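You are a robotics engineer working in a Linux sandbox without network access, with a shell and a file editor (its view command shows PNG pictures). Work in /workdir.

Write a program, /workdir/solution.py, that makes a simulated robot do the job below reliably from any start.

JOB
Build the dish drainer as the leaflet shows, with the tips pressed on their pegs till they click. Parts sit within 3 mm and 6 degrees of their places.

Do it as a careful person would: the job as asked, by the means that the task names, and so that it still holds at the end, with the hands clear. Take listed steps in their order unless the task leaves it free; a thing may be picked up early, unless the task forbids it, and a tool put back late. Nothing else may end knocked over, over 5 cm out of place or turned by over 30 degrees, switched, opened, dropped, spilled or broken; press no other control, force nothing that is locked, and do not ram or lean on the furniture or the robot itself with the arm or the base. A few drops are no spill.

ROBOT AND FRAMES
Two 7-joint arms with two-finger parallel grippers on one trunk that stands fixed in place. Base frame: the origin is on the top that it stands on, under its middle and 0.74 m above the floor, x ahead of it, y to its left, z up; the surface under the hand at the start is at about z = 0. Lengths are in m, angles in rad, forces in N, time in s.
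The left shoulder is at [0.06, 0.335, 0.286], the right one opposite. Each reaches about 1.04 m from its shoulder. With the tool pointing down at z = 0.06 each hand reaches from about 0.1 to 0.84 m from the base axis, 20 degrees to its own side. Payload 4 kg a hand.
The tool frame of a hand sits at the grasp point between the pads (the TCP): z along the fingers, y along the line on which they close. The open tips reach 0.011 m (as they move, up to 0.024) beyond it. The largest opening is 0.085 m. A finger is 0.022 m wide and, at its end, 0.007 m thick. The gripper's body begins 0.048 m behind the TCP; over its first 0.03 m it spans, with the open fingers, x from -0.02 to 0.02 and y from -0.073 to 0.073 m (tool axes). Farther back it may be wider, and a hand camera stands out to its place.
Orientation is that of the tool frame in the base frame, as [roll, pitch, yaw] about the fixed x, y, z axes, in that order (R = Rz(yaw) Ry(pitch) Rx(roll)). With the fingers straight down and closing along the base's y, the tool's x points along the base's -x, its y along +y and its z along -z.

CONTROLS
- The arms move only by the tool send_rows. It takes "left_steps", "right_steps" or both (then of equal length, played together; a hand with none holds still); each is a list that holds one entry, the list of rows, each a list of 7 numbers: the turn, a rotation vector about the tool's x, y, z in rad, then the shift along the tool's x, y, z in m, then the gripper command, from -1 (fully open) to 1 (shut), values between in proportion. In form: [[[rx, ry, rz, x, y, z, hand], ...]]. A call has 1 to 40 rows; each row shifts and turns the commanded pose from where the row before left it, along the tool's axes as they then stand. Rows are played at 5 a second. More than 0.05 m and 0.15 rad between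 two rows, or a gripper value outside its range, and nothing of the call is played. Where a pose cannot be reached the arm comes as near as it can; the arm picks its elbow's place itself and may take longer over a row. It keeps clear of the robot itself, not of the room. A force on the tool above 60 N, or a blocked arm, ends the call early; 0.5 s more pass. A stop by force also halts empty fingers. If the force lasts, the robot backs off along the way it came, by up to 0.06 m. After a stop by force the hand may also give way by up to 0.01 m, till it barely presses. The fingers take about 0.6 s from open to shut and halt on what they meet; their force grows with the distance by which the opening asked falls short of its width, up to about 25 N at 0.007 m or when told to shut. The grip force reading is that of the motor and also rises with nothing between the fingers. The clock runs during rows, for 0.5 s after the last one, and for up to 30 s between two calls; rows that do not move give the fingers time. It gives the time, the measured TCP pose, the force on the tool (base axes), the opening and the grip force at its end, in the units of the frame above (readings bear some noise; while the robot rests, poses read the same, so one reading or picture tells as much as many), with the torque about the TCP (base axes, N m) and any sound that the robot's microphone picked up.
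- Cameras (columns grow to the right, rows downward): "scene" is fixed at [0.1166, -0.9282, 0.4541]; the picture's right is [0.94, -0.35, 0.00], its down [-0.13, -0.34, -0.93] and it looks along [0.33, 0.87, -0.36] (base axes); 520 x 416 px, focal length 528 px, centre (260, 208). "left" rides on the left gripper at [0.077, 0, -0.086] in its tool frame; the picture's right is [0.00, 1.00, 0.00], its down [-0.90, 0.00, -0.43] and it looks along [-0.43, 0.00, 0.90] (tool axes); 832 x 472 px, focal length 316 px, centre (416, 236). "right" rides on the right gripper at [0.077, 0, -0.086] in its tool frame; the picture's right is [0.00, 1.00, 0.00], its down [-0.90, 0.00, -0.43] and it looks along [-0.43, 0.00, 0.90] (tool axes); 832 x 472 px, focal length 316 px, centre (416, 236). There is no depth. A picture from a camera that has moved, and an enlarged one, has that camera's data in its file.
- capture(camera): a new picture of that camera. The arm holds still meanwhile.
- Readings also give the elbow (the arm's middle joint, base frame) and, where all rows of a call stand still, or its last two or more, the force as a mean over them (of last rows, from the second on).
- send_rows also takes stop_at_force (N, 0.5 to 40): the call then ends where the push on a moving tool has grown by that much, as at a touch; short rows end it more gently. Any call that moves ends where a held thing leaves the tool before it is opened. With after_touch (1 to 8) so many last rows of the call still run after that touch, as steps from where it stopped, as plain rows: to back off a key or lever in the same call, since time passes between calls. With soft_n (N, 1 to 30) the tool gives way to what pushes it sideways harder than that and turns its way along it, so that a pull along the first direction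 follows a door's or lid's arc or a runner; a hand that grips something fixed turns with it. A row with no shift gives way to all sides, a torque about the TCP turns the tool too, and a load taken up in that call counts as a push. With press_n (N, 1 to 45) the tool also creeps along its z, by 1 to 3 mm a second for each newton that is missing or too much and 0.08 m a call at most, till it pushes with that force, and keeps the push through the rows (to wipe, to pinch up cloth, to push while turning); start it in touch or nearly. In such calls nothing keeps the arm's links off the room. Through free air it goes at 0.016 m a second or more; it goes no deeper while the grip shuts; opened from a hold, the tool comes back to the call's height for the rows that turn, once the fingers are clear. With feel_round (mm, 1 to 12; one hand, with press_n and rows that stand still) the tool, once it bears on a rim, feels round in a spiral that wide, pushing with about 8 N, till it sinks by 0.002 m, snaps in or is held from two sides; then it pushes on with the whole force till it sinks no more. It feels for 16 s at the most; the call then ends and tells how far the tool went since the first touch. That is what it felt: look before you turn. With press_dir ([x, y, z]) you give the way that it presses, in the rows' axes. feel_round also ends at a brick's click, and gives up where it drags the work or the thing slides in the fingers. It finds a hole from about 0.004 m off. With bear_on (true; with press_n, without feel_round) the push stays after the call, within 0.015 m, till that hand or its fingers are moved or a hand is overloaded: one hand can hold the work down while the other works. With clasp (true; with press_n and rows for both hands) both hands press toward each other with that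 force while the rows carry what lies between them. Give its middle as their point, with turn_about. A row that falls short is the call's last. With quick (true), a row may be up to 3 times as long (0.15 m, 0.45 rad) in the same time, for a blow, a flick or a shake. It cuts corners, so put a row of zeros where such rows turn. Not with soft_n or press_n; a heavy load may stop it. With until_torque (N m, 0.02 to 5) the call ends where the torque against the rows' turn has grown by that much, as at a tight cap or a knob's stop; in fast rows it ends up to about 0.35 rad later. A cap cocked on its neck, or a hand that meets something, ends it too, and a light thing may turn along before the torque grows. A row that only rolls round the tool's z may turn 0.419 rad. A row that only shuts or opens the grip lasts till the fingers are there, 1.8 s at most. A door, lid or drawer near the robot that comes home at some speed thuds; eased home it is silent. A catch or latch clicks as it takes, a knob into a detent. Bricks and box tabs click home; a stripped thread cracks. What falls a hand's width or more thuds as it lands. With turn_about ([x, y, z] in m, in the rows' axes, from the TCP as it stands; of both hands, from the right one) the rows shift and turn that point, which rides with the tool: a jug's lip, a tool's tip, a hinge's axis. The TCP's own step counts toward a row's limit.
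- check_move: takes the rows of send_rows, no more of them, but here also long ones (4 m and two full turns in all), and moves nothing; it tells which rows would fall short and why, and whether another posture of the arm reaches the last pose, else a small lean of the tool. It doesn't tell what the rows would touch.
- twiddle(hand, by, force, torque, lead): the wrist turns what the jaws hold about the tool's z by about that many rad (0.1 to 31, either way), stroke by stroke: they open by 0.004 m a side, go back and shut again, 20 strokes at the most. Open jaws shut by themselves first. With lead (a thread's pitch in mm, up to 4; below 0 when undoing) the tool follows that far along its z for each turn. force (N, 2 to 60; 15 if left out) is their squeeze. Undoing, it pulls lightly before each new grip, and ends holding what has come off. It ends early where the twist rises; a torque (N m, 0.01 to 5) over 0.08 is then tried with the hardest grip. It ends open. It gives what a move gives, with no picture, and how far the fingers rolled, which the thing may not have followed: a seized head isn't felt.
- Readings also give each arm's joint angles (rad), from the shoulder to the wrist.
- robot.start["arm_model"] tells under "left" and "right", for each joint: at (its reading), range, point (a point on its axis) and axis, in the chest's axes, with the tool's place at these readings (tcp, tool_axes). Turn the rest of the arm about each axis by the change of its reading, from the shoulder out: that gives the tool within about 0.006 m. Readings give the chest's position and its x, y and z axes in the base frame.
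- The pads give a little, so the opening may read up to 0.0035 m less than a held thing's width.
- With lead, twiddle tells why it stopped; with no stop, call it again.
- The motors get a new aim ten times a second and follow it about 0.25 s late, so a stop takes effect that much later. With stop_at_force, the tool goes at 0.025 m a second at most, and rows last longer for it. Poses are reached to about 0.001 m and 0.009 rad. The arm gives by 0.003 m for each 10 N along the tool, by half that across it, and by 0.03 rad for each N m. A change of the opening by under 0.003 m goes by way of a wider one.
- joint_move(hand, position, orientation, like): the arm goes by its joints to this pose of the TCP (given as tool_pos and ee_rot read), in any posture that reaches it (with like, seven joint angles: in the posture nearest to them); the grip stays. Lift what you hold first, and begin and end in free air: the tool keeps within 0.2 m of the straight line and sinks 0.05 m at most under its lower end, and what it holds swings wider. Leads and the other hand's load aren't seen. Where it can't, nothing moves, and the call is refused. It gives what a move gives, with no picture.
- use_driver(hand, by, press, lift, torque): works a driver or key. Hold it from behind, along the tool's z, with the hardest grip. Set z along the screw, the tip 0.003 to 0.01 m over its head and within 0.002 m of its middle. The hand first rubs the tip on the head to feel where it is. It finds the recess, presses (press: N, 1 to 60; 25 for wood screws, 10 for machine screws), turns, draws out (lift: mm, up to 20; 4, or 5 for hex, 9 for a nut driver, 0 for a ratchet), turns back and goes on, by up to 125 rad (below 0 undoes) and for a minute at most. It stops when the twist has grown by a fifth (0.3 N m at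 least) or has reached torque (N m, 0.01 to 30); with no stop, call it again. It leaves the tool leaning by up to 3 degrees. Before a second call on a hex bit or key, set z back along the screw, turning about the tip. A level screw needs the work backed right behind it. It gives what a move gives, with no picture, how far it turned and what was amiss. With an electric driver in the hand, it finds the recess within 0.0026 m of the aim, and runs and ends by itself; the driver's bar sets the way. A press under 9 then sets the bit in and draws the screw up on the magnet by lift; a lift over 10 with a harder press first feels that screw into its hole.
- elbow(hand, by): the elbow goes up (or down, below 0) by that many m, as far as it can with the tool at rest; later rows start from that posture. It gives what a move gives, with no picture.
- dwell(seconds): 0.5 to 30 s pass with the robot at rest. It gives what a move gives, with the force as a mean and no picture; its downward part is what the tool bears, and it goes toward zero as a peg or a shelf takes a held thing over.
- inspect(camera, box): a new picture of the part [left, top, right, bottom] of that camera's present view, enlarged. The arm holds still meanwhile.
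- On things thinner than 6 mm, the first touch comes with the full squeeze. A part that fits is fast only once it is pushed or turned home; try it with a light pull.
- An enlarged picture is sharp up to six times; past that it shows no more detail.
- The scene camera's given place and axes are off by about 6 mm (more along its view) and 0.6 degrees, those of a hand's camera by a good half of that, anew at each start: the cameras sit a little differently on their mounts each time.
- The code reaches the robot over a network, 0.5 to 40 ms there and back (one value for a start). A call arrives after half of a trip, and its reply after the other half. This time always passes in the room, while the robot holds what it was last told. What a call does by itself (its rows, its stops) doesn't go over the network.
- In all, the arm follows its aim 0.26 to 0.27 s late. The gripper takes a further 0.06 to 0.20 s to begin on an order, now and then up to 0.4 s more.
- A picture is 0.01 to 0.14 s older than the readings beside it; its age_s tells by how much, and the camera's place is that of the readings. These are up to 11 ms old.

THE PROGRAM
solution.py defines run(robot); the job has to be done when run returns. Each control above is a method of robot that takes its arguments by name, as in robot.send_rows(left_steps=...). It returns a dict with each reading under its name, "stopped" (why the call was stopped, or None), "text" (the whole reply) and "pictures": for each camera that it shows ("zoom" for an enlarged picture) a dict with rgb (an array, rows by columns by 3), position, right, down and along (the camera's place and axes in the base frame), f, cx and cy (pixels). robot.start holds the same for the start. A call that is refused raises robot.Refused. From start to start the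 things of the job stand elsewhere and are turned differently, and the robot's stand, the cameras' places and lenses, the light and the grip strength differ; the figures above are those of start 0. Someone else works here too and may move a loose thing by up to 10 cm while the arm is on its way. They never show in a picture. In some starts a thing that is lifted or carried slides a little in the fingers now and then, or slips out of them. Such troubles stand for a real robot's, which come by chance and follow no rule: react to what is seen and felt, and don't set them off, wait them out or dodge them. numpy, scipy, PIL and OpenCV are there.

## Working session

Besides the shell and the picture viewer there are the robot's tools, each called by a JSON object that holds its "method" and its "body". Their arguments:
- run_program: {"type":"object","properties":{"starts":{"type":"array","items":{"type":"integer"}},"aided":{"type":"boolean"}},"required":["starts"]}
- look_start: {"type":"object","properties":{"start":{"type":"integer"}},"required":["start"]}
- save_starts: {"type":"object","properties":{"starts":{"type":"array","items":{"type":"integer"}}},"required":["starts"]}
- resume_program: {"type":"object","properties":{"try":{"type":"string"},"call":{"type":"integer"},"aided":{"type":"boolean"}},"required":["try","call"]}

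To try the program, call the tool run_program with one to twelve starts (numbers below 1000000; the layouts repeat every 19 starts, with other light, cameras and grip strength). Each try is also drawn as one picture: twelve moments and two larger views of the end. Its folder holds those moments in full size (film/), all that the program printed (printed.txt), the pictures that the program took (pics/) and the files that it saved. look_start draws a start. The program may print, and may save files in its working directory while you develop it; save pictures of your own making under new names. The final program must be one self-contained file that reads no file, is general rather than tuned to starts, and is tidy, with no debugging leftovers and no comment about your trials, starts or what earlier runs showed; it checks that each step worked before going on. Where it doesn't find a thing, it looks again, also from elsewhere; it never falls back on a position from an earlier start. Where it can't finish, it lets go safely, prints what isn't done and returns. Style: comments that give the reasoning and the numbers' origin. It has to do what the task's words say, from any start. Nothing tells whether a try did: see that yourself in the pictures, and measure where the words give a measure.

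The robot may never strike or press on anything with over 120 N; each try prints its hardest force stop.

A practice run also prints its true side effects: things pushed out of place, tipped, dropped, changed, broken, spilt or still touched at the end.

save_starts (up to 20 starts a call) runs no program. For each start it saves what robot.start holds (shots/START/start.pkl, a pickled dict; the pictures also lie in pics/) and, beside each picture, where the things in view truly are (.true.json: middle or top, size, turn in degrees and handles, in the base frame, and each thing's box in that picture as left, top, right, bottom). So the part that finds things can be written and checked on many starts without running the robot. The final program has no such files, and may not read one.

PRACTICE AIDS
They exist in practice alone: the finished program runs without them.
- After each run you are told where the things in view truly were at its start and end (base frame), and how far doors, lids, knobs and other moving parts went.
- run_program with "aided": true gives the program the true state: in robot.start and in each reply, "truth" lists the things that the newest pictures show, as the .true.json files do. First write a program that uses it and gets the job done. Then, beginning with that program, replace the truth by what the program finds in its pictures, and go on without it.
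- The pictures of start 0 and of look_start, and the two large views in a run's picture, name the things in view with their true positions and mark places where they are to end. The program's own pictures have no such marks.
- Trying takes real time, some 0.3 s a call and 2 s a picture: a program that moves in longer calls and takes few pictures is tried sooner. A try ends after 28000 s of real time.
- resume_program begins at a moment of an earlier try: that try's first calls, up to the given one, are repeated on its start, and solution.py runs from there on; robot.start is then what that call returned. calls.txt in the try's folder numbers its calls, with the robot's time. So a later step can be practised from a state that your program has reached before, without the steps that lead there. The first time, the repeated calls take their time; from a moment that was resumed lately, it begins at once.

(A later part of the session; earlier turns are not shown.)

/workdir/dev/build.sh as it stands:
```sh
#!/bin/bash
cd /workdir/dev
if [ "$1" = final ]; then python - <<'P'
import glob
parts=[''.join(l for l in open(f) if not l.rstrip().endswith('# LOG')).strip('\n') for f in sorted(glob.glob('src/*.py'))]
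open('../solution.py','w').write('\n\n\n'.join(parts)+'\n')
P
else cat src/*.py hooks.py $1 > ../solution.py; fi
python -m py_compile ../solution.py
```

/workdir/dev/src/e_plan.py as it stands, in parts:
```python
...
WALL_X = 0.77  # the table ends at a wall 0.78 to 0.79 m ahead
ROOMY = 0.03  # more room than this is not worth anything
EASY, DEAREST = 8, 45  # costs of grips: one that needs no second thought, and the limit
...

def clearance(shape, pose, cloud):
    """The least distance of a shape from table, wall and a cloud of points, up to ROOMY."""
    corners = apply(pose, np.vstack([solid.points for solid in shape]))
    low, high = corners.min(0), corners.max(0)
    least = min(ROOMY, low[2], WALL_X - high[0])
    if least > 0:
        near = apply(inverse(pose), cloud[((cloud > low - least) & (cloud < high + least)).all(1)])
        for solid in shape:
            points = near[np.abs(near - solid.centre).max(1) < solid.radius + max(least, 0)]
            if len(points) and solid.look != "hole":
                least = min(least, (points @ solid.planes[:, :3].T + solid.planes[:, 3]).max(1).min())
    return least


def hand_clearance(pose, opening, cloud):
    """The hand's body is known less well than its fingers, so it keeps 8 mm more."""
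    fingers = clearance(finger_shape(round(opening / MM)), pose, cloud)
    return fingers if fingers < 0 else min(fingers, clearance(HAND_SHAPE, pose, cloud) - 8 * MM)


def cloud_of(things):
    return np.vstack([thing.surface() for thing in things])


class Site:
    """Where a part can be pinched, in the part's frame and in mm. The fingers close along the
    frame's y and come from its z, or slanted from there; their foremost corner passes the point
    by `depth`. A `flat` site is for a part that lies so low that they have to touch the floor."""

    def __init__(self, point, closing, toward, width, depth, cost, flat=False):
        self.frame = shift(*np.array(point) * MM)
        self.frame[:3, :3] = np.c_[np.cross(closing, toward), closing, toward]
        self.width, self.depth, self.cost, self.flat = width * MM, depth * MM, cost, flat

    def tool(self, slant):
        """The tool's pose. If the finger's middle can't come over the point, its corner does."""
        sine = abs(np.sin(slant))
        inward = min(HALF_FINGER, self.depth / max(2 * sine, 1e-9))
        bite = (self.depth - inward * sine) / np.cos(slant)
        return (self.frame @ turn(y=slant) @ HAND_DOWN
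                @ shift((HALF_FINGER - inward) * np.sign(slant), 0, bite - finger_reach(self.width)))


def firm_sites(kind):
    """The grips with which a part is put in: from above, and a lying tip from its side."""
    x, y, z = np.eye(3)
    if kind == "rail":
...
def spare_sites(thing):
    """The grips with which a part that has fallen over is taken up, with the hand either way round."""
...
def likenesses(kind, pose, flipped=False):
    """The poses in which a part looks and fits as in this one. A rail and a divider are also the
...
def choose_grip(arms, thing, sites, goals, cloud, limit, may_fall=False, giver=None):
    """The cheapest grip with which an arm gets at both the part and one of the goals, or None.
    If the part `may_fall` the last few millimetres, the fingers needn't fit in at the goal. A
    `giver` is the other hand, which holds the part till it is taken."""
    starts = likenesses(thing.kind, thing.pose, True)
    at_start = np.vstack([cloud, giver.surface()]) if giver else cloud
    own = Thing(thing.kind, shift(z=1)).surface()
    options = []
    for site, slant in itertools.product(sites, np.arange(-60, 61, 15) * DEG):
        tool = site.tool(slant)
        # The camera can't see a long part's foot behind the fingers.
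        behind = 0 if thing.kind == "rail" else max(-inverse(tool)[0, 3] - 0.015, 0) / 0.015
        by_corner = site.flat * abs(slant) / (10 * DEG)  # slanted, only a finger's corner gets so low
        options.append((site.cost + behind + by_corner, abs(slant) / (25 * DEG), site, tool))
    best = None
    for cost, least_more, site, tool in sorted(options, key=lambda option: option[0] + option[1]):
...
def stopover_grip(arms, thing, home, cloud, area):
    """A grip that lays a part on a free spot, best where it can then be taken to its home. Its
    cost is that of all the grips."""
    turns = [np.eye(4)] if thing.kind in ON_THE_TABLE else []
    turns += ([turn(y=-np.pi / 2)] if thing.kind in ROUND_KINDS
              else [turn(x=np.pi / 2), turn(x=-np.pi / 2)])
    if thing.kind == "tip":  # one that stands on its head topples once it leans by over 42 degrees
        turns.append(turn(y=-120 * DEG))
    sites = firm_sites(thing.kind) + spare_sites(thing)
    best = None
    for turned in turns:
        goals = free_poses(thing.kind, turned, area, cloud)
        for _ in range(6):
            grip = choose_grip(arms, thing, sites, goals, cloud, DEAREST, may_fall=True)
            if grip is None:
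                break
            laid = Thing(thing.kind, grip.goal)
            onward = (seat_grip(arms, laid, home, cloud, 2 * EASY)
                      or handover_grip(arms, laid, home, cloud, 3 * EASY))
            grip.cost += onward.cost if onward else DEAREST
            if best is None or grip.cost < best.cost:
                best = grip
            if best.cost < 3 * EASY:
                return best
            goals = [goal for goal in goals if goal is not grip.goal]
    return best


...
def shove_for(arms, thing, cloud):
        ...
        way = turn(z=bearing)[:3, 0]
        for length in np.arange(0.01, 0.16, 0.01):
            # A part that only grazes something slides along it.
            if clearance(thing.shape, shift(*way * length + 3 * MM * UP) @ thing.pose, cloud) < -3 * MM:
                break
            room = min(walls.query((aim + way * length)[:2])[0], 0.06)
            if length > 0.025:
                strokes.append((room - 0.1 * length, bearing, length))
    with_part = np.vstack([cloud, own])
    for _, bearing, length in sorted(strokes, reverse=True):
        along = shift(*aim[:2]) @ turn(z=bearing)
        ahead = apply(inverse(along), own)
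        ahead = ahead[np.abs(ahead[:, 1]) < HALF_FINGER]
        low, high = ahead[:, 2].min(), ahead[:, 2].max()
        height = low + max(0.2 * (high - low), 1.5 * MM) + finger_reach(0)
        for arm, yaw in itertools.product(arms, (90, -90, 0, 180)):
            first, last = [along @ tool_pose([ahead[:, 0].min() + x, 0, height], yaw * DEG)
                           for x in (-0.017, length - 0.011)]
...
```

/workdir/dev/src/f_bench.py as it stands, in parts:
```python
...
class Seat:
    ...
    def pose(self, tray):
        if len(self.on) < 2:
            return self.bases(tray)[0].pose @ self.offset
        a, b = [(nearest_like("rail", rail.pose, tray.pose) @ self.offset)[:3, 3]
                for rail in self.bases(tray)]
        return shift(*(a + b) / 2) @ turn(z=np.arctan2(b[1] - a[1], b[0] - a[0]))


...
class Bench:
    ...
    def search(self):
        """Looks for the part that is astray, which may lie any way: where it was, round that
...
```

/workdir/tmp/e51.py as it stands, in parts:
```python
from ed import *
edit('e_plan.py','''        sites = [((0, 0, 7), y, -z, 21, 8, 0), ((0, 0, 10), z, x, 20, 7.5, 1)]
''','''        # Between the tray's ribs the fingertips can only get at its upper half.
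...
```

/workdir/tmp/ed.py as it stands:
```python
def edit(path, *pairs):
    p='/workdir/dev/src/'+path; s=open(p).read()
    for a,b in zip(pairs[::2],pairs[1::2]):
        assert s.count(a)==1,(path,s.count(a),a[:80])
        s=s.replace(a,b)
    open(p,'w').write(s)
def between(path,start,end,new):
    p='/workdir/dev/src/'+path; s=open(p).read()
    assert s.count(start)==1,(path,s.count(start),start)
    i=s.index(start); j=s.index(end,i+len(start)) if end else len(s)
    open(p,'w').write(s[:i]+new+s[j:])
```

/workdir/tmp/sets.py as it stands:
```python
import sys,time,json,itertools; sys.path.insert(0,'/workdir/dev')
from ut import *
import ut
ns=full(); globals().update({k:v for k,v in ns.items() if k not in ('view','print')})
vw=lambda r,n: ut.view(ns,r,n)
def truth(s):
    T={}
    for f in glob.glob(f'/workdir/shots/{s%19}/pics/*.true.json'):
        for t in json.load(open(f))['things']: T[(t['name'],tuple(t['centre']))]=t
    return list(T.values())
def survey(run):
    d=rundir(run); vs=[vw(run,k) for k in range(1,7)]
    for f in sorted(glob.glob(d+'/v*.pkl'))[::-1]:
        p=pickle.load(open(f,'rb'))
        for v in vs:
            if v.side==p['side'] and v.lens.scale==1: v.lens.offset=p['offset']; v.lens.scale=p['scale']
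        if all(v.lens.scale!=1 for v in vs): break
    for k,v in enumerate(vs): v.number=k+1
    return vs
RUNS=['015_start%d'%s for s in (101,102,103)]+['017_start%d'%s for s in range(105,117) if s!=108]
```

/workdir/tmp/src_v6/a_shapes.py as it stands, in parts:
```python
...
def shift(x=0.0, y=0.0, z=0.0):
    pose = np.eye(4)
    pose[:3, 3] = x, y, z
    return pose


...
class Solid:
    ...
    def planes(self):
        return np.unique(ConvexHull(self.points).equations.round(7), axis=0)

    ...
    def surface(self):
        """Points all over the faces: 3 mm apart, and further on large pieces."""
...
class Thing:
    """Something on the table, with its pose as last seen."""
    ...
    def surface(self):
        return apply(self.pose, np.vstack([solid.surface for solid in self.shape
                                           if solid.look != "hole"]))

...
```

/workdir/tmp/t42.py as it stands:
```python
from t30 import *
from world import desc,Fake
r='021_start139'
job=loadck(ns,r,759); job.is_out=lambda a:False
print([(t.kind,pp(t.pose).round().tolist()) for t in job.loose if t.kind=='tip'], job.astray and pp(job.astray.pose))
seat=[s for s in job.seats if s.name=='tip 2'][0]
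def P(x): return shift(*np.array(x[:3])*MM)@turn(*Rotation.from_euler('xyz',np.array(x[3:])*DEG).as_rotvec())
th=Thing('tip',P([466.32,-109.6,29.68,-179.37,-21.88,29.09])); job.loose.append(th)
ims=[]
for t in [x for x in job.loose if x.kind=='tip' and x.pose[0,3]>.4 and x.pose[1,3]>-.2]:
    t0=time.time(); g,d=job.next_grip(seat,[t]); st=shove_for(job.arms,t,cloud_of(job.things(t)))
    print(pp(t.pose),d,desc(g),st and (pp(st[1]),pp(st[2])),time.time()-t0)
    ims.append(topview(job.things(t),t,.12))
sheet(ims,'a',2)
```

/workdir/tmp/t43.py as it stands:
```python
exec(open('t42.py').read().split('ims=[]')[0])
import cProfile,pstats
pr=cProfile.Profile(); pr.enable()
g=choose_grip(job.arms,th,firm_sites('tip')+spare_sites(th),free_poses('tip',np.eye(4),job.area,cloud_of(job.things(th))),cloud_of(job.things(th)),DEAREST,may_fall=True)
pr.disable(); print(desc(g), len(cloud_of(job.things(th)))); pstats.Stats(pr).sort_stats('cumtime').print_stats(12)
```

```bash
cd /workdir/tmp; cat > e52.py <<'E'
from ed import *
between('e_plan.py','def clearance(shape, pose, cloud):','def hand_clearance','''def cloud_of(things):
    """Points all over these things, sorted along x so that a slice of them is quickly found."""
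    points = np.vstack([thing.surface() for thing in things])
    return np.asfortranarray(points[points[:, 0].argsort()])


def clearance(shape, pose, cloud):
    """The least distance of a shape from table, wall and a cloud, up to ROOMY."""
    corners = pose[:3, :3] @ np.vstack([solid.points for solid in shape]).T + pose[:3, 3:]
    low, high = corners.min(1), corners.max(1)
    least = min(ROOMY, low[2], WALL_X - high[0])
    if least > 0:
        first, last = np.searchsorted(cloud[:, 0], [low[0] - least, high[0] + least])
        near = cloud[first:last].T
        near = near.compress((np.abs(near - (low + high)[:, None] / 2)
                              < (high - low)[:, None] / 2 + least).all(0), 1)
        near = pose[:3, :3].T @ (near - pose[:3, 3:])
        for solid in shape:
            close = np.abs(near - solid.centre[:, None]).max(0) < solid.radius + max(least, 0)
            if close.any() and solid.look != "hole":
                heights = solid.planes[:, :3] @ near.compress(close, 1) + solid.planes[:, 3:]
                least = min(least, heights.max(0).min())
    return least


''')
edit('e_plan.py','''def cloud_of(things):
    return np.vstack([thing.surface() for thing in things])


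''','',
'''    at_start = np.vstack([cloud, giver.surface()]) if giver else cloud
    own = Thing(thing.kind, shift(z=1)).surface()
''','''    at_start = cloud_of([giver], cloud) if giver else cloud
    own = cloud_of([Thing(thing.kind, shift(z=1))])
''',
'''def cloud_of(things):
    """Points all over these things, sorted along x so that a slice of them is quickly found."""
    points = np.vstack([thing.surface() for thing in things])
''','''def cloud_of(things, *clouds):
    """Points all over these things, sorted along x so that a slice of them is quickly found."""
    points = np.vstack([*clouds, *(thing.surface() for thing in things)])
''',
'''    with_part = np.vstack([cloud, own])
''','''    with_part = cloud_of([thing], cloud)
''',
'''    sites = firm_sites(thing.kind) + spare_sites(thing)
    best = None
''','''    # Sorting out the grips that have no room at the part spares most of the search.
    sites = [site for site in firm_sites(thing.kind) + spare_sites(thing) if choose_grip(
        arms, thing, [site], likenesses(thing.kind, thing.pose, True), cloud, DEAREST)]
    best = None
''')
E
python e52.py; python t43.py | cut -c1-150 | grep -v '^$' | head -12; python t42.py
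```

```text
[('tip', [500.0, -125.0, 25.0, 180.0, -56.0, 113.0])] [ 467.1955 -109.9375   30.0575  180.      -22.6834   29.0867]
None 64295
         1713776 function calls in 3.078 seconds
   Ordered by: cumulative time
   List reduced from 171 to 12 due to restriction <12>
   ncalls  tottime  percall  cumtime  percall filename:lineno(function)
        1    0.002    0.002    2.364    2.364 <string>:1425(choose_grip)
      408    0.038    0.000    2.288    0.006 <string>:1400(best_end)
     9276    0.981    0.000    1.842    0.000 <string>:1264(clearance)
     6236    0.010    0.000    1.842    0.000 <string>:1283(hand_clearance)
        3    0.002    0.001    0.420    0.140 <string>:1258(cloud_of)
[('tip', [500.0, -125.0, 25.0, 180.0, -56.0, 113.0])] [ 467.1955 -109.9375   30.0575  180.      -22.6834   29.0867]
[ 499.8842 -124.9028   24.9449  180.      -56.1997  113.1837] hand r c20.6 site[0, 0, 9] op32 sh0 sl 3/75 None 3.867248296737671
[ 466.32 -109.6    29.68 -179.37  -21.88   29.09] table r c26.5 site[0, 0, 9] op32 sh0 sl 8/30 None 43.94357204437256
```

```bash
cd /workdir/tmp; timeout 500 python world.py 101 105 110 2>&1 | cut -c1-400; cd ..; dev/build.sh
```

```text
101 3 [('hoop 2', 'l c5.1 site[0, 0, 105] op24 sh0 sl 45/45', 'seat'), ('hoop 1', 'l c5.3 site[0, 0, 105] op24 sh0 sl 45/45', 'seat'), ('tip 3', 'r c3.2 site[0, 0, 12] op33 sh0 sl 30/30', 'seat'), ('cup', 'r c4.4 site[0, 24, 68] op15 sh0 sl 29/29', 'seat'), ('divider 1', 'r c5.3 site[0, 0, 80] op16 sh0 sl 45/44', 'seat'), ('divider 2', 'r c5.3 site[0, 0, 80] op16 sh0 sl 45/44', 'seat')]
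105 2 [('rail 2', 'l c9.0 site[54, 0, 14] op34 sh0 sl 29/30', 'seat'), ('hoop 1', 'l c3.0 site[0, 0, 105] op24 sh0 sl 30/30', 'seat')]
110 2 [('rail 2', 'l c4.3 site[-54, 0, 14] op34 sh0 sl 30/30', 'seat'), ('divider 1', 'r c5.1 site[0, 0, 80] op16 sh0 sl 45/44', 'seat'), ('divider 2', 'r c5.4 site[0, 0, 80] op16 sh0 sl 45/44', 'seat')]
```

{"method": "run_program", "body": {"starts": [141,142,143,144,145,146,147,148,149,150,151,152]}}

```text
start 141: the program ran to its end; ended at 700 s after 443 calls; force stops 0; side effects: none; picture: runs/022_start141/film.png
truly, at the start (base frame, m): drainer rail middle [0.129, 0.081, 0.011], turned 85.0 degrees; drainer rail middle [0.212, -0.088, 0.011], turned -96.0 degrees; tall plate hoop middle [0.395, 0.289, 0.064], turned -114.0 degrees; tall plate hoop middle [0.356, 0.305, 0.064], turned -114.0 degrees; tall plate hoop middle [0.433, 0.272, 0.064], turned -114.0 degrees; low plate hoop middle [0.317, 0.323, 0.046], turned -114.0 degrees; low plate hoop middle [0.278, 0.34, 0.046], turned -114.0 degrees; glass peg middle [0.273, -0.247, 0.058], turned 89.0 degrees; glass peg middle [0.318, -0.248, 0.058], turned 89.0 degrees; glass peg middle [0.363, -0.248, 0.058], turned 89.0 degrees; cutlery cup middle [0.255, -0.513, 0.04], turned 38.0 degrees; cup divider middle [0.409, -0.249, 0.054], turned -91.0 degrees; cup divider middle [0.453, -0.249, 0.054], turned -91.0 degrees; peg tip middle [0.146, -0.251, 0.01], turned -111.0 degrees; peg tip middle [0.459, -0.323, 0.01], turned 142.0 degrees; peg tip middle [0.255, -0.337, 0.01], turned 115.0 degrees
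truly, at the end (base frame, m): drainer rail middle [0.416, 0.039, 0.019], turned 90.0 degrees; drainer rail middle [0.316, 0.038, 0.019], turned -90.0 degrees; tall plate hoop middle [0.366, 0.074, 0.064], turned 1.0 degrees; tall plate hoop middle [0.366, 0.11, 0.064], turned 1.0 degrees; tall plate hoop middle [0.365, 0.038, 0.064], turned 1.0 degrees; low plate hoop middle [0.366, -0.034, 0.046], turned -179.0 degrees; low plate hoop middle [0.365, 0.002, 0.046], turned 1.0 degrees; glass peg middle [0.303, -0.096, 0.058], turned -165.0 degrees; glass peg middle [0.365, -0.096, 0.058], turned 120.0 degrees; glass peg middle [0.427, -0.096, 0.058], turned 105.0 degrees; cutlery cup middle [0.366, -0.155, 0.048], turned 90.0 degrees; cup divider middle [0.387, -0.154, 0.058], turned -90.0 degrees; cup divider middle [0.345, -0.154, 0.058], turned -90.0 degrees; peg tip middle [0.303, -0.096, 0.105], turned -7.0 degrees; peg tip middle [0.427, -0.096, 0.105], turned -142.0 degrees; peg tip middle [0.365, -0.096, 0.105], turned -95.0 degrees
The drainer is built.

start 142: the program ran to its end; ended at 769 s after 483 calls; force stops 0; side effects: none; picture: runs/022_start142/film.png
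truly, at the start (base frame, m): drainer rail middle [0.184, -0.03, 0.011], turned 179.0 degrees; drainer rail middle [0.136, -0.192, 0.011], turned 28.0 degrees; tall plate hoop middle [0.442, 0.152, 0.064], turned -97.0 degrees; tall plate hoop middle [0.401, 0.157, 0.064], turned -97.0 degrees; tall plate hoop middle [0.484, 0.147, 0.064], turned -97.0 degrees; low plate hoop middle [0.357, 0.162, 0.046], turned -97.0 degrees; low plate hoop middle [0.316, 0.167, 0.046], turned -97.0 degrees; glass peg middle [0.34, -0.407, 0.058], turned 91.0 degrees; glass peg middle [0.385, -0.407, 0.058], turned 91.0 degrees; glass peg middle [0.43, -0.406, 0.058], turned 91.0 degrees; cutlery cup middle [0.436, -0.531, 0.04], turned 18.0 degrees; cup divider middle [0.476, -0.405, 0.054], turned -89.0 degrees; cup divider middle [0.52, -0.404, 0.054], turned -89.0 degrees; peg tip middle [0.288, -0.578, 0.01], turned 119.0 degrees; peg tip middle [0.683, -0.408, 0.01], turned -61.0 degrees; peg tip middle [0.324, -0.628, 0.01], turned -162.0 degrees
truly, at the end (base frame, m): drainer rail middle [0.464, -0.112, 0.019], turned 90.0 degrees; drainer rail middle [0.364, -0.113, 0.019], turned 90.0 degrees; tall plate hoop middle [0.414, -0.04, 0.064], turned 1.0 degrees; tall plate hoop middle [0.415, -0.076, 0.064], turned -179.0 degrees; tall plate hoop middle [0.415, -0.112, 0.064], turned -179.0 degrees; low plate hoop middle [0.415, -0.184, 0.046], turned -179.0 degrees; low plate hoop middle [0.415, -0.148, 0.046], turned -179.0 degrees; glass peg middle [0.352, -0.246, 0.058], turned 120.0 degrees; glass peg middle [0.476, -0.246, 0.058], turned 120.0 degrees; glass peg middle [0.413, -0.246, 0.058], turned 117.0 degrees; cutlery cup middle [0.412, -0.304, 0.048],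 turned 90.0 degrees; cup divider middle [0.433, -0.304, 0.058], turned -91.0 degrees; cup divider middle [0.392, -0.304, 0.058], turned -90.0 degrees; peg tip middle [0.475, -0.246, 0.105], turned -177.0 degrees; peg tip middle [0.352, -0.246, 0.105], turned 163.0 degrees; peg tip middle [0.413, -0.246, 0.105], turned -102.0 degrees
The drainer is built.

start 143: the program ran to its end; ended at 777 s after 501 calls; force stops 0; side effects: none; picture: runs/022_start143/film.png
truly, at the start (base frame, m): drainer rail middle [0.184, -0.098, 0.011], turned 132.0 degrees; drainer rail middle [0.149, -0.311, 0.011], turned -84.0 degrees; tall plate hoop middle [0.431, 0.225, 0.064], turned -75.0 degrees; tall plate hoop middle [0.391, 0.215, 0.064], turned -75.0 degrees; tall plate hoop middle [0.472, 0.236, 0.064], turned -75.0 degrees; low plate hoop middle [0.349, 0.204, 0.046], turned -75.0 degrees; low plate hoop middle [0.308, 0.193, 0.046], turned -75.0 degrees; glass peg middle [0.327, -0.291, 0.058], turned 90.0 degrees; glass peg middle [0.372, -0.291, 0.058], turned 90.0 degrees; glass peg middle [0.417, -0.291, 0.058], turned 90.0 degrees; cutlery cup middle [0.616, -0.434, 0.04], turned 104.0 degrees; cup divider middle [0.462, -0.291, 0.054], turned -90.0 degrees; cup divider middle [0.506, -0.291, 0.054], turned -90.0 degrees; peg tip middle [0.477, -0.5, 0.01], turned 12.0 degrees; peg tip middle [0.451, -0.398, 0.01], turned -52.0 degrees; peg tip middle [0.398, -0.387, 0.01], turned -111.0 degrees
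truly, at the end (base frame, m): drainer rail middle [0.465, -0.011, 0.019], turned 90.0 degrees; drainer rail middle [0.365, -0.012, 0.019], turned 90.0 degrees; tall plate hoop middle [0.416, 0.024, 0.064], turned 1.0 degrees; tall plate hoop middle [0.415, 0.06, 0.064], turned 1.0 degrees; tall plate hoop middle [0.415, -0.012, 0.064], turned 1.0 degrees; low plate hoop middle [0.415, -0.084, 0.046], turned 2.0 degrees; low plate hoop middle [0.414, -0.048, 0.046], turned 1.0 degrees; glass peg middle [0.353, -0.146, 0.058], turned 104.0 degrees; glass peg middle [0.415, -0.146, 0.058], turned 105.0 degrees; glass peg middle [0.477, -0.146, 0.058], turned 120.0 degrees; cutlery cup middle [0.416, -0.204, 0.048], turned 90.0 degrees; cup divider middle [0.437, -0.203, 0.058], turned -90.0 degrees; cup divider middle [0.395, -0.203, 0.058], turned -90.0 degrees; peg tip middle [0.415, -0.146, 0.105], turned 41.0 degrees; peg tip middle [0.353, -0.146, 0.105], turned -22.0 degrees; peg tip middle [0.477, -0.146, 0.105], turned -66.0 degrees
tip 2: it is not between the fingers
The drainer is built.

start 144: the program ran to its end; ended at 759 s after 486 calls; force stops 0; side effects: none; picture: runs/022_start144/film.png
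truly, at the start (base frame, m): drainer rail middle [0.15, 0.099, 0.011], turned 30.0 degrees; drainer rail middle [0.143, -0.33, 0.011], turned 84.0 degrees; tall plate hoop middle [0.456, 0.228, 0.064], turned -89.0 degrees; tall plate hoop middle [0.414, 0.227, 0.064], turned -89.0 degrees; tall plate hoop middle [0.498, 0.228, 0.064], turned -89.0 degrees; low plate hoop middle [0.37, 0.227, 0.046], turned -89.0 degrees; low plate hoop middle [0.328, 0.226, 0.046], turned -89.0 degrees; glass peg middle [0.301, -0.34, 0.058], turned 103.0 degrees; glass peg middle [0.345, -0.33, 0.058], turned 103.0 degrees; glass peg middle [0.389, -0.32, 0.058], turned 103.0 degrees; cutlery cup middle [0.352, -0.544, 0.04], turned -118.0 degrees; cup divider middle [0.433, -0.31, 0.054], turned -77.0 degrees; cup divider middle [0.476, -0.3, 0.054], turned -77.0 degrees; peg tip middle [0.218, -0.124, 0.01], turned -7.0 degrees; peg tip middle [0.408, -0.439, 0.01], turned 179.0 degrees; peg tip middle [0.22, -0.35, 0.01], turned -120.0 degrees
truly, at the end (base frame, m): drainer rail middle [0.466, -0.011, 0.019], turned 90.0 degrees; drainer rail middle [0.366, -0.012, 0.019], turned -90.0 degrees; tall plate hoop middle [0.415, -0.012, 0.064], turned 1.0 degrees; tall plate hoop middle [0.415, 0.06, 0.064], turned 1.0 degrees; tall plate hoop middle [0.415, 0.024, 0.064], turned 1.0 degrees; low plate hoop middle [0.416, -0.084, 0.046], turned -179.0 degrees; low plate hoop middle [0.415, -0.048, 0.046], turned 1.0 degrees; glass peg middle [0.353, -0.146, 0.058], turned -150.0 degrees; glass peg middle [0.415, -0.146, 0.058], turned 135.0 degrees; glass peg middle [0.477, -0.146, 0.058], turned 135.0 degrees; cutlery cup middle [0.416, -0.205, 0.048], turned -90.0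 degrees; cup divider middle [0.395, -0.205, 0.058], turned -90.0 degrees; cup divider middle [0.437, -0.205, 0.058], turned -90.0 degrees; peg tip middle [0.415, -0.146, 0.105], turned -24.0 degrees; peg tip middle [0.477, -0.146, 0.105], turned -151.0 degrees; peg tip middle [0.353, -0.146, 0.105], turned 15.0 degrees
The drainer is built.

start 145: the program ran to its end; ended at 689 s after 453 calls; force stops 0; side effects: none; picture: runs/022_start145/film.png
truly, at the start (base frame, m): drainer rail middle [0.186, 0.128, 0.011], turned 38.0 degrees; drainer rail middle [0.267, -0.125, 0.011], turned -91.0 degrees; tall plate hoop middle [0.554, 0.342, 0.064], turned -105.0 degrees; tall plate hoop middle [0.513, 0.352, 0.064], turned -105.0 degrees; tall plate hoop middle [0.594, 0.331, 0.064], turned -105.0 degrees; low plate hoop middle [0.471, 0.364, 0.046], turned -105.0 degrees; low plate hoop middle [0.43, 0.375, 0.046], turned -105.0 degrees; glass peg middle [0.342, -0.214, 0.058], turned 86.0 degrees; glass peg middle [0.387, -0.217, 0.058], turned 86.0 degrees; glass peg middle [0.432, -0.22, 0.058], turned 86.0 degrees; cutlery cup middle [0.309, -0.372, 0.04], turned 145.0 degrees; cup divider middle [0.477, -0.223, 0.054], turned -94.0 degrees; cup divider middle [0.521, -0.226, 0.054], turned -94.0 degrees; peg tip middle [0.175, -0.033, 0.01], turned -106.0 degrees; peg tip middle [0.177, 0.01, 0.01], turned 3.0 degrees; peg tip middle [0.499, -0.392, 0.01], turned -163.0 degrees
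truly, at the end (base frame, m): drainer rail middle [0.364, 0.088, 0.019], turned 90.0 degrees; drainer rail middle [0.464, 0.089, 0.019], turned -90.0 degrees; tall plate hoop middle [0.414, 0.16, 0.064], turned 1.0 degrees; tall plate hoop middle [0.414, 0.124, 0.064], turned 1.0 degrees; tall plate hoop middle [0.415, 0.088, 0.064], turned 1.0 degrees; low plate hoop middle [0.414, 0.016, 0.046], turned 1.0 degrees; low plate hoop middle [0.415, 0.052, 0.046], turned 1.0 degrees; glass peg middle [0.353, -0.046, 0.058], turned 104.0 degrees; glass peg middle [0.415, -0.045, 0.058], turned 104.0 degrees; glass peg middle [0.476, -0.046, 0.058], turned 106.0 degrees; cutlery cup middle [0.415, -0.104, 0.048], turned 90.0 degrees; cup divider middle [0.437, -0.103, 0.058], turned -90.0 degrees; cup divider middle [0.394, -0.103, 0.058], turned -90.0 degrees; peg tip middle [0.415, -0.045, 0.105], turned -91.0 degrees; peg tip middle [0.476, -0.046, 0.105], turned 4.0 degrees; peg tip middle [0.353, -0.046, 0.105], turned -119.0 degrees
The drainer is built.

start 146: the program ran to its end; ended at 758 s after 489 calls; force stops 0; side effects: none; picture: runs/022_start146/film.png
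truly, at the start (base frame, m): drainer rail middle [0.264, -0.072, 0.011], turned 93.0 degrees; drainer rail middle [0.185, -0.234, 0.011], turned -87.0 degrees; tall plate hoop middle [0.427, 0.129, 0.064], turned -98.0 degrees; tall plate hoop middle [0.386, 0.135, 0.064], turned -98.0 degrees; tall plate hoop middle [0.469, 0.123, 0.064], turned -98.0 degrees; low plate hoop middle [0.343, 0.141, 0.046], turned -98.0 degrees; low plate hoop middle [0.301, 0.147, 0.046], turned -98.0 degrees; glass peg middle [0.356, -0.428, 0.058], turned 94.0 degrees; glass peg middle [0.401, -0.424, 0.058], turned 94.0 degrees; glass peg middle [0.446, -0.421, 0.058], turned 94.0 degrees; cutlery cup middle [0.435, -0.559, 0.04], turned -134.0 degrees; cup divider middle [0.491, -0.418, 0.054], turned -86.0 degrees; cup divider middle [0.535, -0.415, 0.054], turned -86.0 degrees; peg tip middle [0.246, -0.595, 0.01], turned 73.0 degrees; peg tip middle [0.212, -0.487, 0.01], turned 2.0 degrees; peg tip middle [0.253, -0.206, 0.01], turned 88.0 degrees
truly, at the end (base frame, m): drainer rail middle [0.464, -0.111, 0.019], turned 90.0 degrees; drainer rail middle [0.364, -0.112, 0.019], turned -90.0 degrees; tall plate hoop middle [0.415, -0.112, 0.064], turned -179.0 degrees; tall plate hoop middle [0.415, -0.04, 0.064], turned 1.0 degrees; tall plate hoop middle [0.415, -0.076, 0.064], turned -179.0 degrees; low plate hoop middle [0.414, -0.184, 0.046], turned -179.0 degrees; low plate hoop middle [0.414, -0.148, 0.046], turned -179.0 degrees; glass peg middle [0.353, -0.246, 0.058], turned 120.0 degrees; glass peg middle [0.415, -0.246, 0.058], turned 119.0 degrees; glass peg middle [0.477, -0.246, 0.058], turned 120.0 degrees; cutlery cup middle [0.415, -0.304, 0.048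], turned -90.0 degrees; cup divider middle [0.436, -0.303, 0.058], turned -90.0 degrees; cup divider middle [0.394, -0.305, 0.058], turned -90.0 degrees; peg tip middle [0.477, -0.246, 0.105], turned 148.0 degrees; peg tip middle [0.353, -0.246, 0.106], turned 154.0 degrees; peg tip middle [0.415, -0.246, 0.105], turned 148.0 degrees
The drainer is built.

start 147: the program ran to its end; ended at 969 s after 636 calls; force stops 0; side effects: none; picture: runs/022_start147/film.png
truly, at the start (base frame, m): drainer rail middle [0.224, 0.1, 0.011], turned 111.0 degrees; drainer rail middle [0.183, -0.193, 0.011], turned -115.0 degrees; tall plate hoop middle [0.397, 0.323, 0.064], turned -81.0 degrees; tall plate hoop middle [0.355, 0.317, 0.064], turned -81.0 degrees; tall plate hoop middle [0.438, 0.33, 0.064], turned -81.0 degrees; low plate hoop middle [0.312, 0.31, 0.046], turned -81.0 degrees; low plate hoop middle [0.271, 0.304, 0.046], turned -81.0 degrees; glass peg middle [0.357, -0.199, 0.058], turned 86.0 degrees; glass peg middle [0.401, -0.202, 0.058], turned 86.0 degrees; glass peg middle [0.446, -0.206, 0.058], turned 86.0 degrees; cutlery cup middle [0.602, -0.317, 0.04], turned 87.0 degrees; cup divider middle [0.491, -0.209, 0.054], turned -94.0 degrees; cup divider middle [0.535, -0.213, 0.054], turned -94.0 degrees; peg tip middle [0.366, -0.342, 0.01], turned 73.0 degrees; peg tip middle [0.444, -0.353, 0.01], turned -137.0 degrees; peg tip middle [0.459, -0.303, 0.01], turned -41.0 degrees
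truly, at the end (base frame, m): drainer rail middle [0.465, 0.089, 0.019], turned 90.0 degrees; drainer rail middle [0.365, 0.088, 0.019], turned -90.0 degrees; tall plate hoop middle [0.415, 0.124, 0.064], turned 1.0 degrees; tall plate hoop middle [0.416, 0.16, 0.064], turned 1.0 degrees; tall plate hoop middle [0.415, 0.088, 0.064], turned 1.0 degrees; low plate hoop middle [0.414, 0.016, 0.046], turned 1.0 degrees; low plate hoop middle [0.415, 0.052, 0.046], turned -179.0 degrees; glass peg middle [0.477, -0.045, 0.058], turned 89.0 degrees; glass peg middle [0.415, -0.046, 0.058], turned 106.0 degrees; glass peg middle [0.353, -0.046, 0.058], turned 105.0 degrees; cutlery cup middle [0.415, -0.104, 0.048], turned 90.0 degrees; cup divider middle [0.395, -0.103, 0.058], turned -90.0 degrees; cup divider middle [0.437, -0.104, 0.058], turned -90.0 degrees; peg tip middle [0.353, -0.046, 0.105], turned 119.0 degrees; peg tip middle [0.477, -0.046, 0.105], turned -93.0 degrees; peg tip middle [0.415, -0.046, 0.105], turned -27.0 degrees
divider 1: it is not between the fingers
divider 2: it does not go in
The drainer is built.

start 148: the program ran to its end; ended at 745 s after 481 calls; force stops 0; side effects: none; picture: runs/022_start148/film.png
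truly, at the start (base frame, m): drainer rail middle [0.227, 0.292, 0.011], turned 98.0 degrees; drainer rail middle [0.207, -0.06, 0.011], turned -42.0 degrees; tall plate hoop middle [0.482, 0.348, 0.064], turned -94.0 degrees; tall plate hoop middle [0.44, 0.351, 0.064], turned -94.0 degrees; tall plate hoop middle [0.524, 0.345, 0.064], turned -94.0 degrees; low plate hoop middle [0.397, 0.354, 0.046], turned -94.0 degrees; low plate hoop middle [0.355, 0.356, 0.046], turned -94.0 degrees; glass peg middle [0.317, -0.202, 0.058], turned 80.0 degrees; glass peg middle [0.361, -0.21, 0.058], turned 80.0 degrees; glass peg middle [0.406, -0.219, 0.058], turned 80.0 degrees; cutlery cup middle [0.542, -0.387, 0.04], turned 42.0 degrees; cup divider middle [0.45, -0.227, 0.054], turned -100.0 degrees; cup divider middle [0.493, -0.235, 0.054], turned -100.0 degrees; peg tip middle [0.299, -0.32, 0.01], turned 5.0 degrees; peg tip middle [0.38, -0.343, 0.01], turned -122.0 degrees; peg tip middle [0.261, -0.377, 0.01], turned -28.0 degrees
truly, at the end (base frame, m): drainer rail middle [0.364, 0.088, 0.019], turned 90.0 degrees; drainer rail middle [0.464, 0.089, 0.019], turned -90.0 degrees; tall plate hoop middle [0.415, 0.088, 0.064], turned 1.0 degrees; tall plate hoop middle [0.415, 0.124, 0.064], turned 1.0 degrees; tall plate hoop middle [0.415, 0.16, 0.064], turned 1.0 degrees; low plate hoop middle [0.414, 0.016, 0.046], turned 2.0 degrees; low plate hoop middle [0.414, 0.052, 0.046], turned 1.0 degrees; glass peg middle [0.352, -0.046, 0.058], turned 90.0 degrees; glass peg middle [0.415, -0.046, 0.058], turned 105.0 degrees; glass peg middle [0.476, -0.046, 0.058], turned 90.0 degrees; cutlery cup middle [0.415, -0.104, 0.048], turned 90.0 degrees; cup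 divider middle [0.436, -0.105, 0.058], turned -90.0 degrees; cup divider middle [0.394, -0.104, 0.058], turned -90.0 degrees; peg tip middle [0.415, -0.046, 0.105], turned 125.0 degrees; peg tip middle [0.476, -0.046, 0.105], turned -77.0 degrees; peg tip middle [0.352, -0.046, 0.105], turned 105.0 degrees
tip 3: it is not between the fingers
The drainer is built.

start 149: the program ran to its end; ended at 839 s after 554 calls; force stops 0; side effects: none; picture: runs/022_start149/film.png
truly, at the start (base frame, m): drainer rail middle [0.196, 0.13, 0.011], turned -41.0 degrees; drainer rail middle [0.121, -0.152, 0.011], turned 44.0 degrees; tall plate hoop middle [0.442, 0.407, 0.064], turned -84.0 degrees; tall plate hoop middle [0.4, 0.403, 0.064], turned -84.0 degrees; tall plate hoop middle [0.484, 0.411, 0.064], turned -84.0 degrees; low plate hoop middle [0.357, 0.399, 0.046], turned -84.0 degrees; low plate hoop middle [0.315, 0.394, 0.046], turned -84.0 degrees; glass peg middle [0.367, -0.105, 0.058], turned 87.0 degrees; glass peg middle [0.412, -0.107, 0.058], turned 87.0 degrees; glass peg middle [0.457, -0.109, 0.058], turned 87.0 degrees; cutlery cup middle [0.393, -0.264, 0.04], turned 170.0 degrees; cup divider middle [0.502, -0.111, 0.054], turned -93.0 degrees; cup divider middle [0.546, -0.112, 0.054], turned -93.0 degrees; peg tip middle [0.313, -0.082, 0.01], turned -42.0 degrees; peg tip middle [0.29, -0.27, 0.01], turned -41.0 degrees; peg holder middle [0.455, -0.108, 0.015], turned -93.0 degrees
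truly, at the end (base frame, m): drainer rail middle [0.364, 0.187, 0.019], turned -90.0 degrees; drainer rail middle [0.464, 0.189, 0.019], turned 90.0 degrees; tall plate hoop middle [0.414, 0.188, 0.064], turned 1.0 degrees; tall plate hoop middle [0.415, 0.224, 0.064], turned 1.0 degrees; tall plate hoop middle [0.415, 0.26, 0.064], turned 1.0 degrees; low plate hoop middle [0.414, 0.116, 0.046], turned 1.0 degrees; low plate hoop middle [0.415, 0.152, 0.046], turned 1.0 degrees; glass peg middle [0.415, 0.054, 0.058], turned 89.0 degrees; glass peg middle [0.353, 0.054, 0.058], turned 119.0 degrees; glass peg middle [0.477, 0.054, 0.058], turned 102.0 degrees; cutlery cup middle [0.416, -0.005, 0.048], turned 90.0 degrees; cup divider middle [0.437, -0.004, 0.058], turned -90.0 degrees; cup divider middle [0.395, -0.005, 0.058], turned -90.0 degrees; peg tip middle [0.415, 0.054, 0.105], turned 167.0 degrees; peg tip middle [0.477, 0.054, 0.105], turned -41.0 degrees; peg tip middle [0.353, 0.054, 0.105], turned 48.0 degrees
tip 1: it is not between the fingers
The drainer is built.

start 150: the program ran to its end; ended at 784 s after 501 calls; force stops 0; side effects: none; picture: runs/022_start150/film.png
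truly, at the start (base frame, m): drainer rail middle [0.15, 0.073, 0.011], turned 53.0 degrees; drainer rail middle [0.191, -0.207, 0.011], turned -125.0 degrees; tall plate hoop middle [0.459, 0.281, 0.064], turned -117.0 degrees; tall plate hoop middle [0.422, 0.301, 0.064], turned -117.0 degrees; tall plate hoop middle [0.496, 0.262, 0.064], turned -117.0 degrees; low plate hoop middle [0.383, 0.321, 0.046], turned -117.0 degrees; low plate hoop middle [0.346, 0.34, 0.046], turned -117.0 degrees; glass peg middle [0.312, -0.256, 0.058], turned 91.0 degrees; glass peg middle [0.357, -0.256, 0.058], turned 91.0 degrees; glass peg middle [0.402, -0.255, 0.058], turned 91.0 degrees; cutlery cup middle [0.531, -0.364, 0.04], turned 69.0 degrees; cup divider middle [0.447, -0.255, 0.054], turned -89.0 degrees; cup divider middle [0.491, -0.254, 0.054], turned -89.0 degrees; peg tip middle [0.365, -0.319, 0.01], turned 81.0 degrees; peg tip middle [0.353, -0.386, 0.01], turned 124.0 degrees; peg tip middle [0.47, -0.447, 0.01], turned 165.0 degrees
truly, at the end (base frame, m): drainer rail middle [0.464, 0.041, 0.019], turned 90.0 degrees; drainer rail middle [0.364, 0.04, 0.019], turned -90.0 degrees; tall plate hoop middle [0.415, 0.077, 0.064], turned 1.0 degrees; tall plate hoop middle [0.413, 0.113, 0.064], turned 1.0 degrees; tall plate hoop middle [0.414, 0.041, 0.064], turned 1.0 degrees; low plate hoop middle [0.413, -0.031, 0.046], turned 1.0 degrees; low plate hoop middle [0.414, 0.005, 0.046], turned 1.0 degrees; glass peg middle [0.351, -0.093, 0.058], turned 120.0 degrees; glass peg middle [0.413, -0.093, 0.058], turned 106.0 degrees; glass peg middle [0.475, -0.094, 0.058], turned 105.0 degrees; cutlery cup middle [0.414, -0.151, 0.048], turned 90.0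 degrees; cup divider middle [0.436, -0.152, 0.058], turned -90.0 degrees; cup divider middle [0.393, -0.151, 0.058], turned -90.0 degrees; peg tip middle [0.413, -0.094, 0.105], turned 125.0 degrees; peg tip middle [0.351, -0.093, 0.105], turned -177.0 degrees; peg tip middle [0.475, -0.094, 0.105], turned -150.0 degrees
rail 2: it is not between the fingers
The drainer is built.

start 151: the program ran to its end; ended at 740 s after 488 calls; force stops 0; side effects: none; picture: runs/022_start151/film.png
truly, at the start (base frame, m): drainer rail middle [0.18, 0.127, 0.011], turned -33.0 degrees; drainer rail middle [0.156, -0.087, 0.011], turned 161.0 degrees; tall plate hoop middle [0.392, 0.299, 0.064], turned -88.0 degrees; tall plate hoop middle [0.35, 0.297, 0.064], turned -88.0 degrees; tall plate hoop middle [0.434, 0.3, 0.064], turned -88.0 degrees; low plate hoop middle [0.307, 0.296, 0.046], turned -88.0 degrees; low plate hoop middle [0.265, 0.294, 0.046], turned -88.0 degrees; glass peg middle [0.29, -0.265, 0.058], turned 73.0 degrees; glass peg middle [0.333, -0.279, 0.058], turned 73.0 degrees; glass peg middle [0.376, -0.292, 0.058], turned 73.0 degrees; cutlery cup middle [0.484, -0.454, 0.04], turned 132.0 degrees; cup divider middle [0.42, -0.305, 0.054], turned -107.0 degrees; cup divider middle [0.462, -0.317, 0.054], turned -107.0 degrees; peg tip middle [0.269, -0.418, 0.01], turned 115.0 degrees; peg tip middle [0.601, -0.283, 0.01], turned -62.0 degrees; peg tip middle [0.162, -0.226, 0.01], turned 114.0 degrees
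truly, at the end (base frame, m): drainer rail middle [0.365, 0.037, 0.019], turned -90.0 degrees; drainer rail middle [0.465, 0.039, 0.019], turned -90.0 degrees; tall plate hoop middle [0.416, 0.038, 0.064], turned 1.0 degrees; tall plate hoop middle [0.414, 0.11, 0.064], turned 1.0 degrees; tall plate hoop middle [0.416, 0.074, 0.064], turned 1.0 degrees; low plate hoop middle [0.415, -0.034, 0.046], turned 1.0 degrees; low plate hoop middle [0.416, 0.002, 0.046], turned -179.0 degrees; glass peg middle [0.353, -0.096, 0.058], turned 165.0 degrees; glass peg middle [0.415, -0.096, 0.058], turned 90.0 degrees; glass peg middle [0.477, -0.096, 0.058], turned 90.0 degrees; cutlery cup middle [0.414, -0.154, 0.048], turned 90.0 degrees; cup divider middle [0.435, -0.153, 0.058], turned -90.0 degrees; cup divider middle [0.393, -0.153, 0.058], turned -90.0 degrees; peg tip middle [0.415, -0.096, 0.105], turned -96.0 degrees; peg tip middle [0.477, -0.096, 0.105], turned -46.0 degrees; peg tip middle [0.353, -0.096, 0.105], turned -155.0 degrees
The drainer is built.

start 152: the program ran to its end; ended at 739 s after 476 calls; force stops 0; side effects: none; picture: runs/022_start152/film.png
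truly, at the start (base frame, m): drainer rail middle [0.187, 0.247, 0.011], turned 71.0 degrees; drainer rail middle [0.166, -0.017, 0.011], turned -125.0 degrees; tall plate hoop middle [0.43, 0.369, 0.064], turned -83.0 degrees; tall plate hoop middle [0.389, 0.364, 0.064], turned -83.0 degrees; tall plate hoop middle [0.472, 0.375, 0.064], turned -83.0 degrees; low plate hoop middle [0.345, 0.358, 0.046], turned -83.0 degrees; low plate hoop middle [0.304, 0.353, 0.046], turned -83.0 degrees; glass peg middle [0.32, -0.233, 0.058], turned 93.0 degrees; glass peg middle [0.365, -0.231, 0.058], turned 93.0 degrees; glass peg middle [0.41, -0.229, 0.058], turned 93.0 degrees; cutlery cup middle [0.508, -0.364, 0.04], turned -109.0 degrees; cup divider middle [0.455, -0.226, 0.054], turned -87.0 degrees; cup divider middle [0.499, -0.224, 0.054], turned -87.0 degrees; peg tip middle [0.362, -0.365, 0.01], turned 87.0 degrees; peg holder middle [0.408, -0.229, 0.015], turned -87.0 degrees; dish drainer leaflet middle [0.667, 0.007, 0.133], turned -90.0 degrees
truly, at the end (base frame, m): drainer rail middle [0.363, 0.089, 0.019], turned 90.0 degrees; drainer rail middle [0.463, 0.09, 0.019], turned -90.0 degrees; tall plate hoop middle [0.413, 0.125, 0.064], turned 2.0 degrees; tall plate hoop middle [0.412, 0.089, 0.064], turned 2.0 degrees; tall plate hoop middle [0.412, 0.161, 0.064], turned 2.0 degrees; low plate hoop middle [0.413, 0.017, 0.046], turned 1.0 degrees; low plate hoop middle [0.412, 0.054, 0.046], turned 2.0 degrees; glass peg middle [0.352, -0.045, 0.058], turned 120.0 degrees; glass peg middle [0.414, -0.045, 0.058], turned 120.0 degrees; glass peg middle [0.476, -0.044, 0.058], turned 105.0 degrees; cutlery cup middle [0.415, -0.102, 0.048],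 turned -90.0 degrees; cup divider middle [0.436, -0.102, 0.058], turned -90.0 degrees; cup divider middle [0.394, -0.102, 0.058], turned -90.0 degrees; peg tip middle [0.352, -0.045, 0.105], turned -138.0 degrees; peg tip middle [0.414, -0.045, 0.105], turned -83.0 degrees; peg tip middle [0.476, -0.044, 0.105], turned 132.0 degrees
The drainer is built.
```

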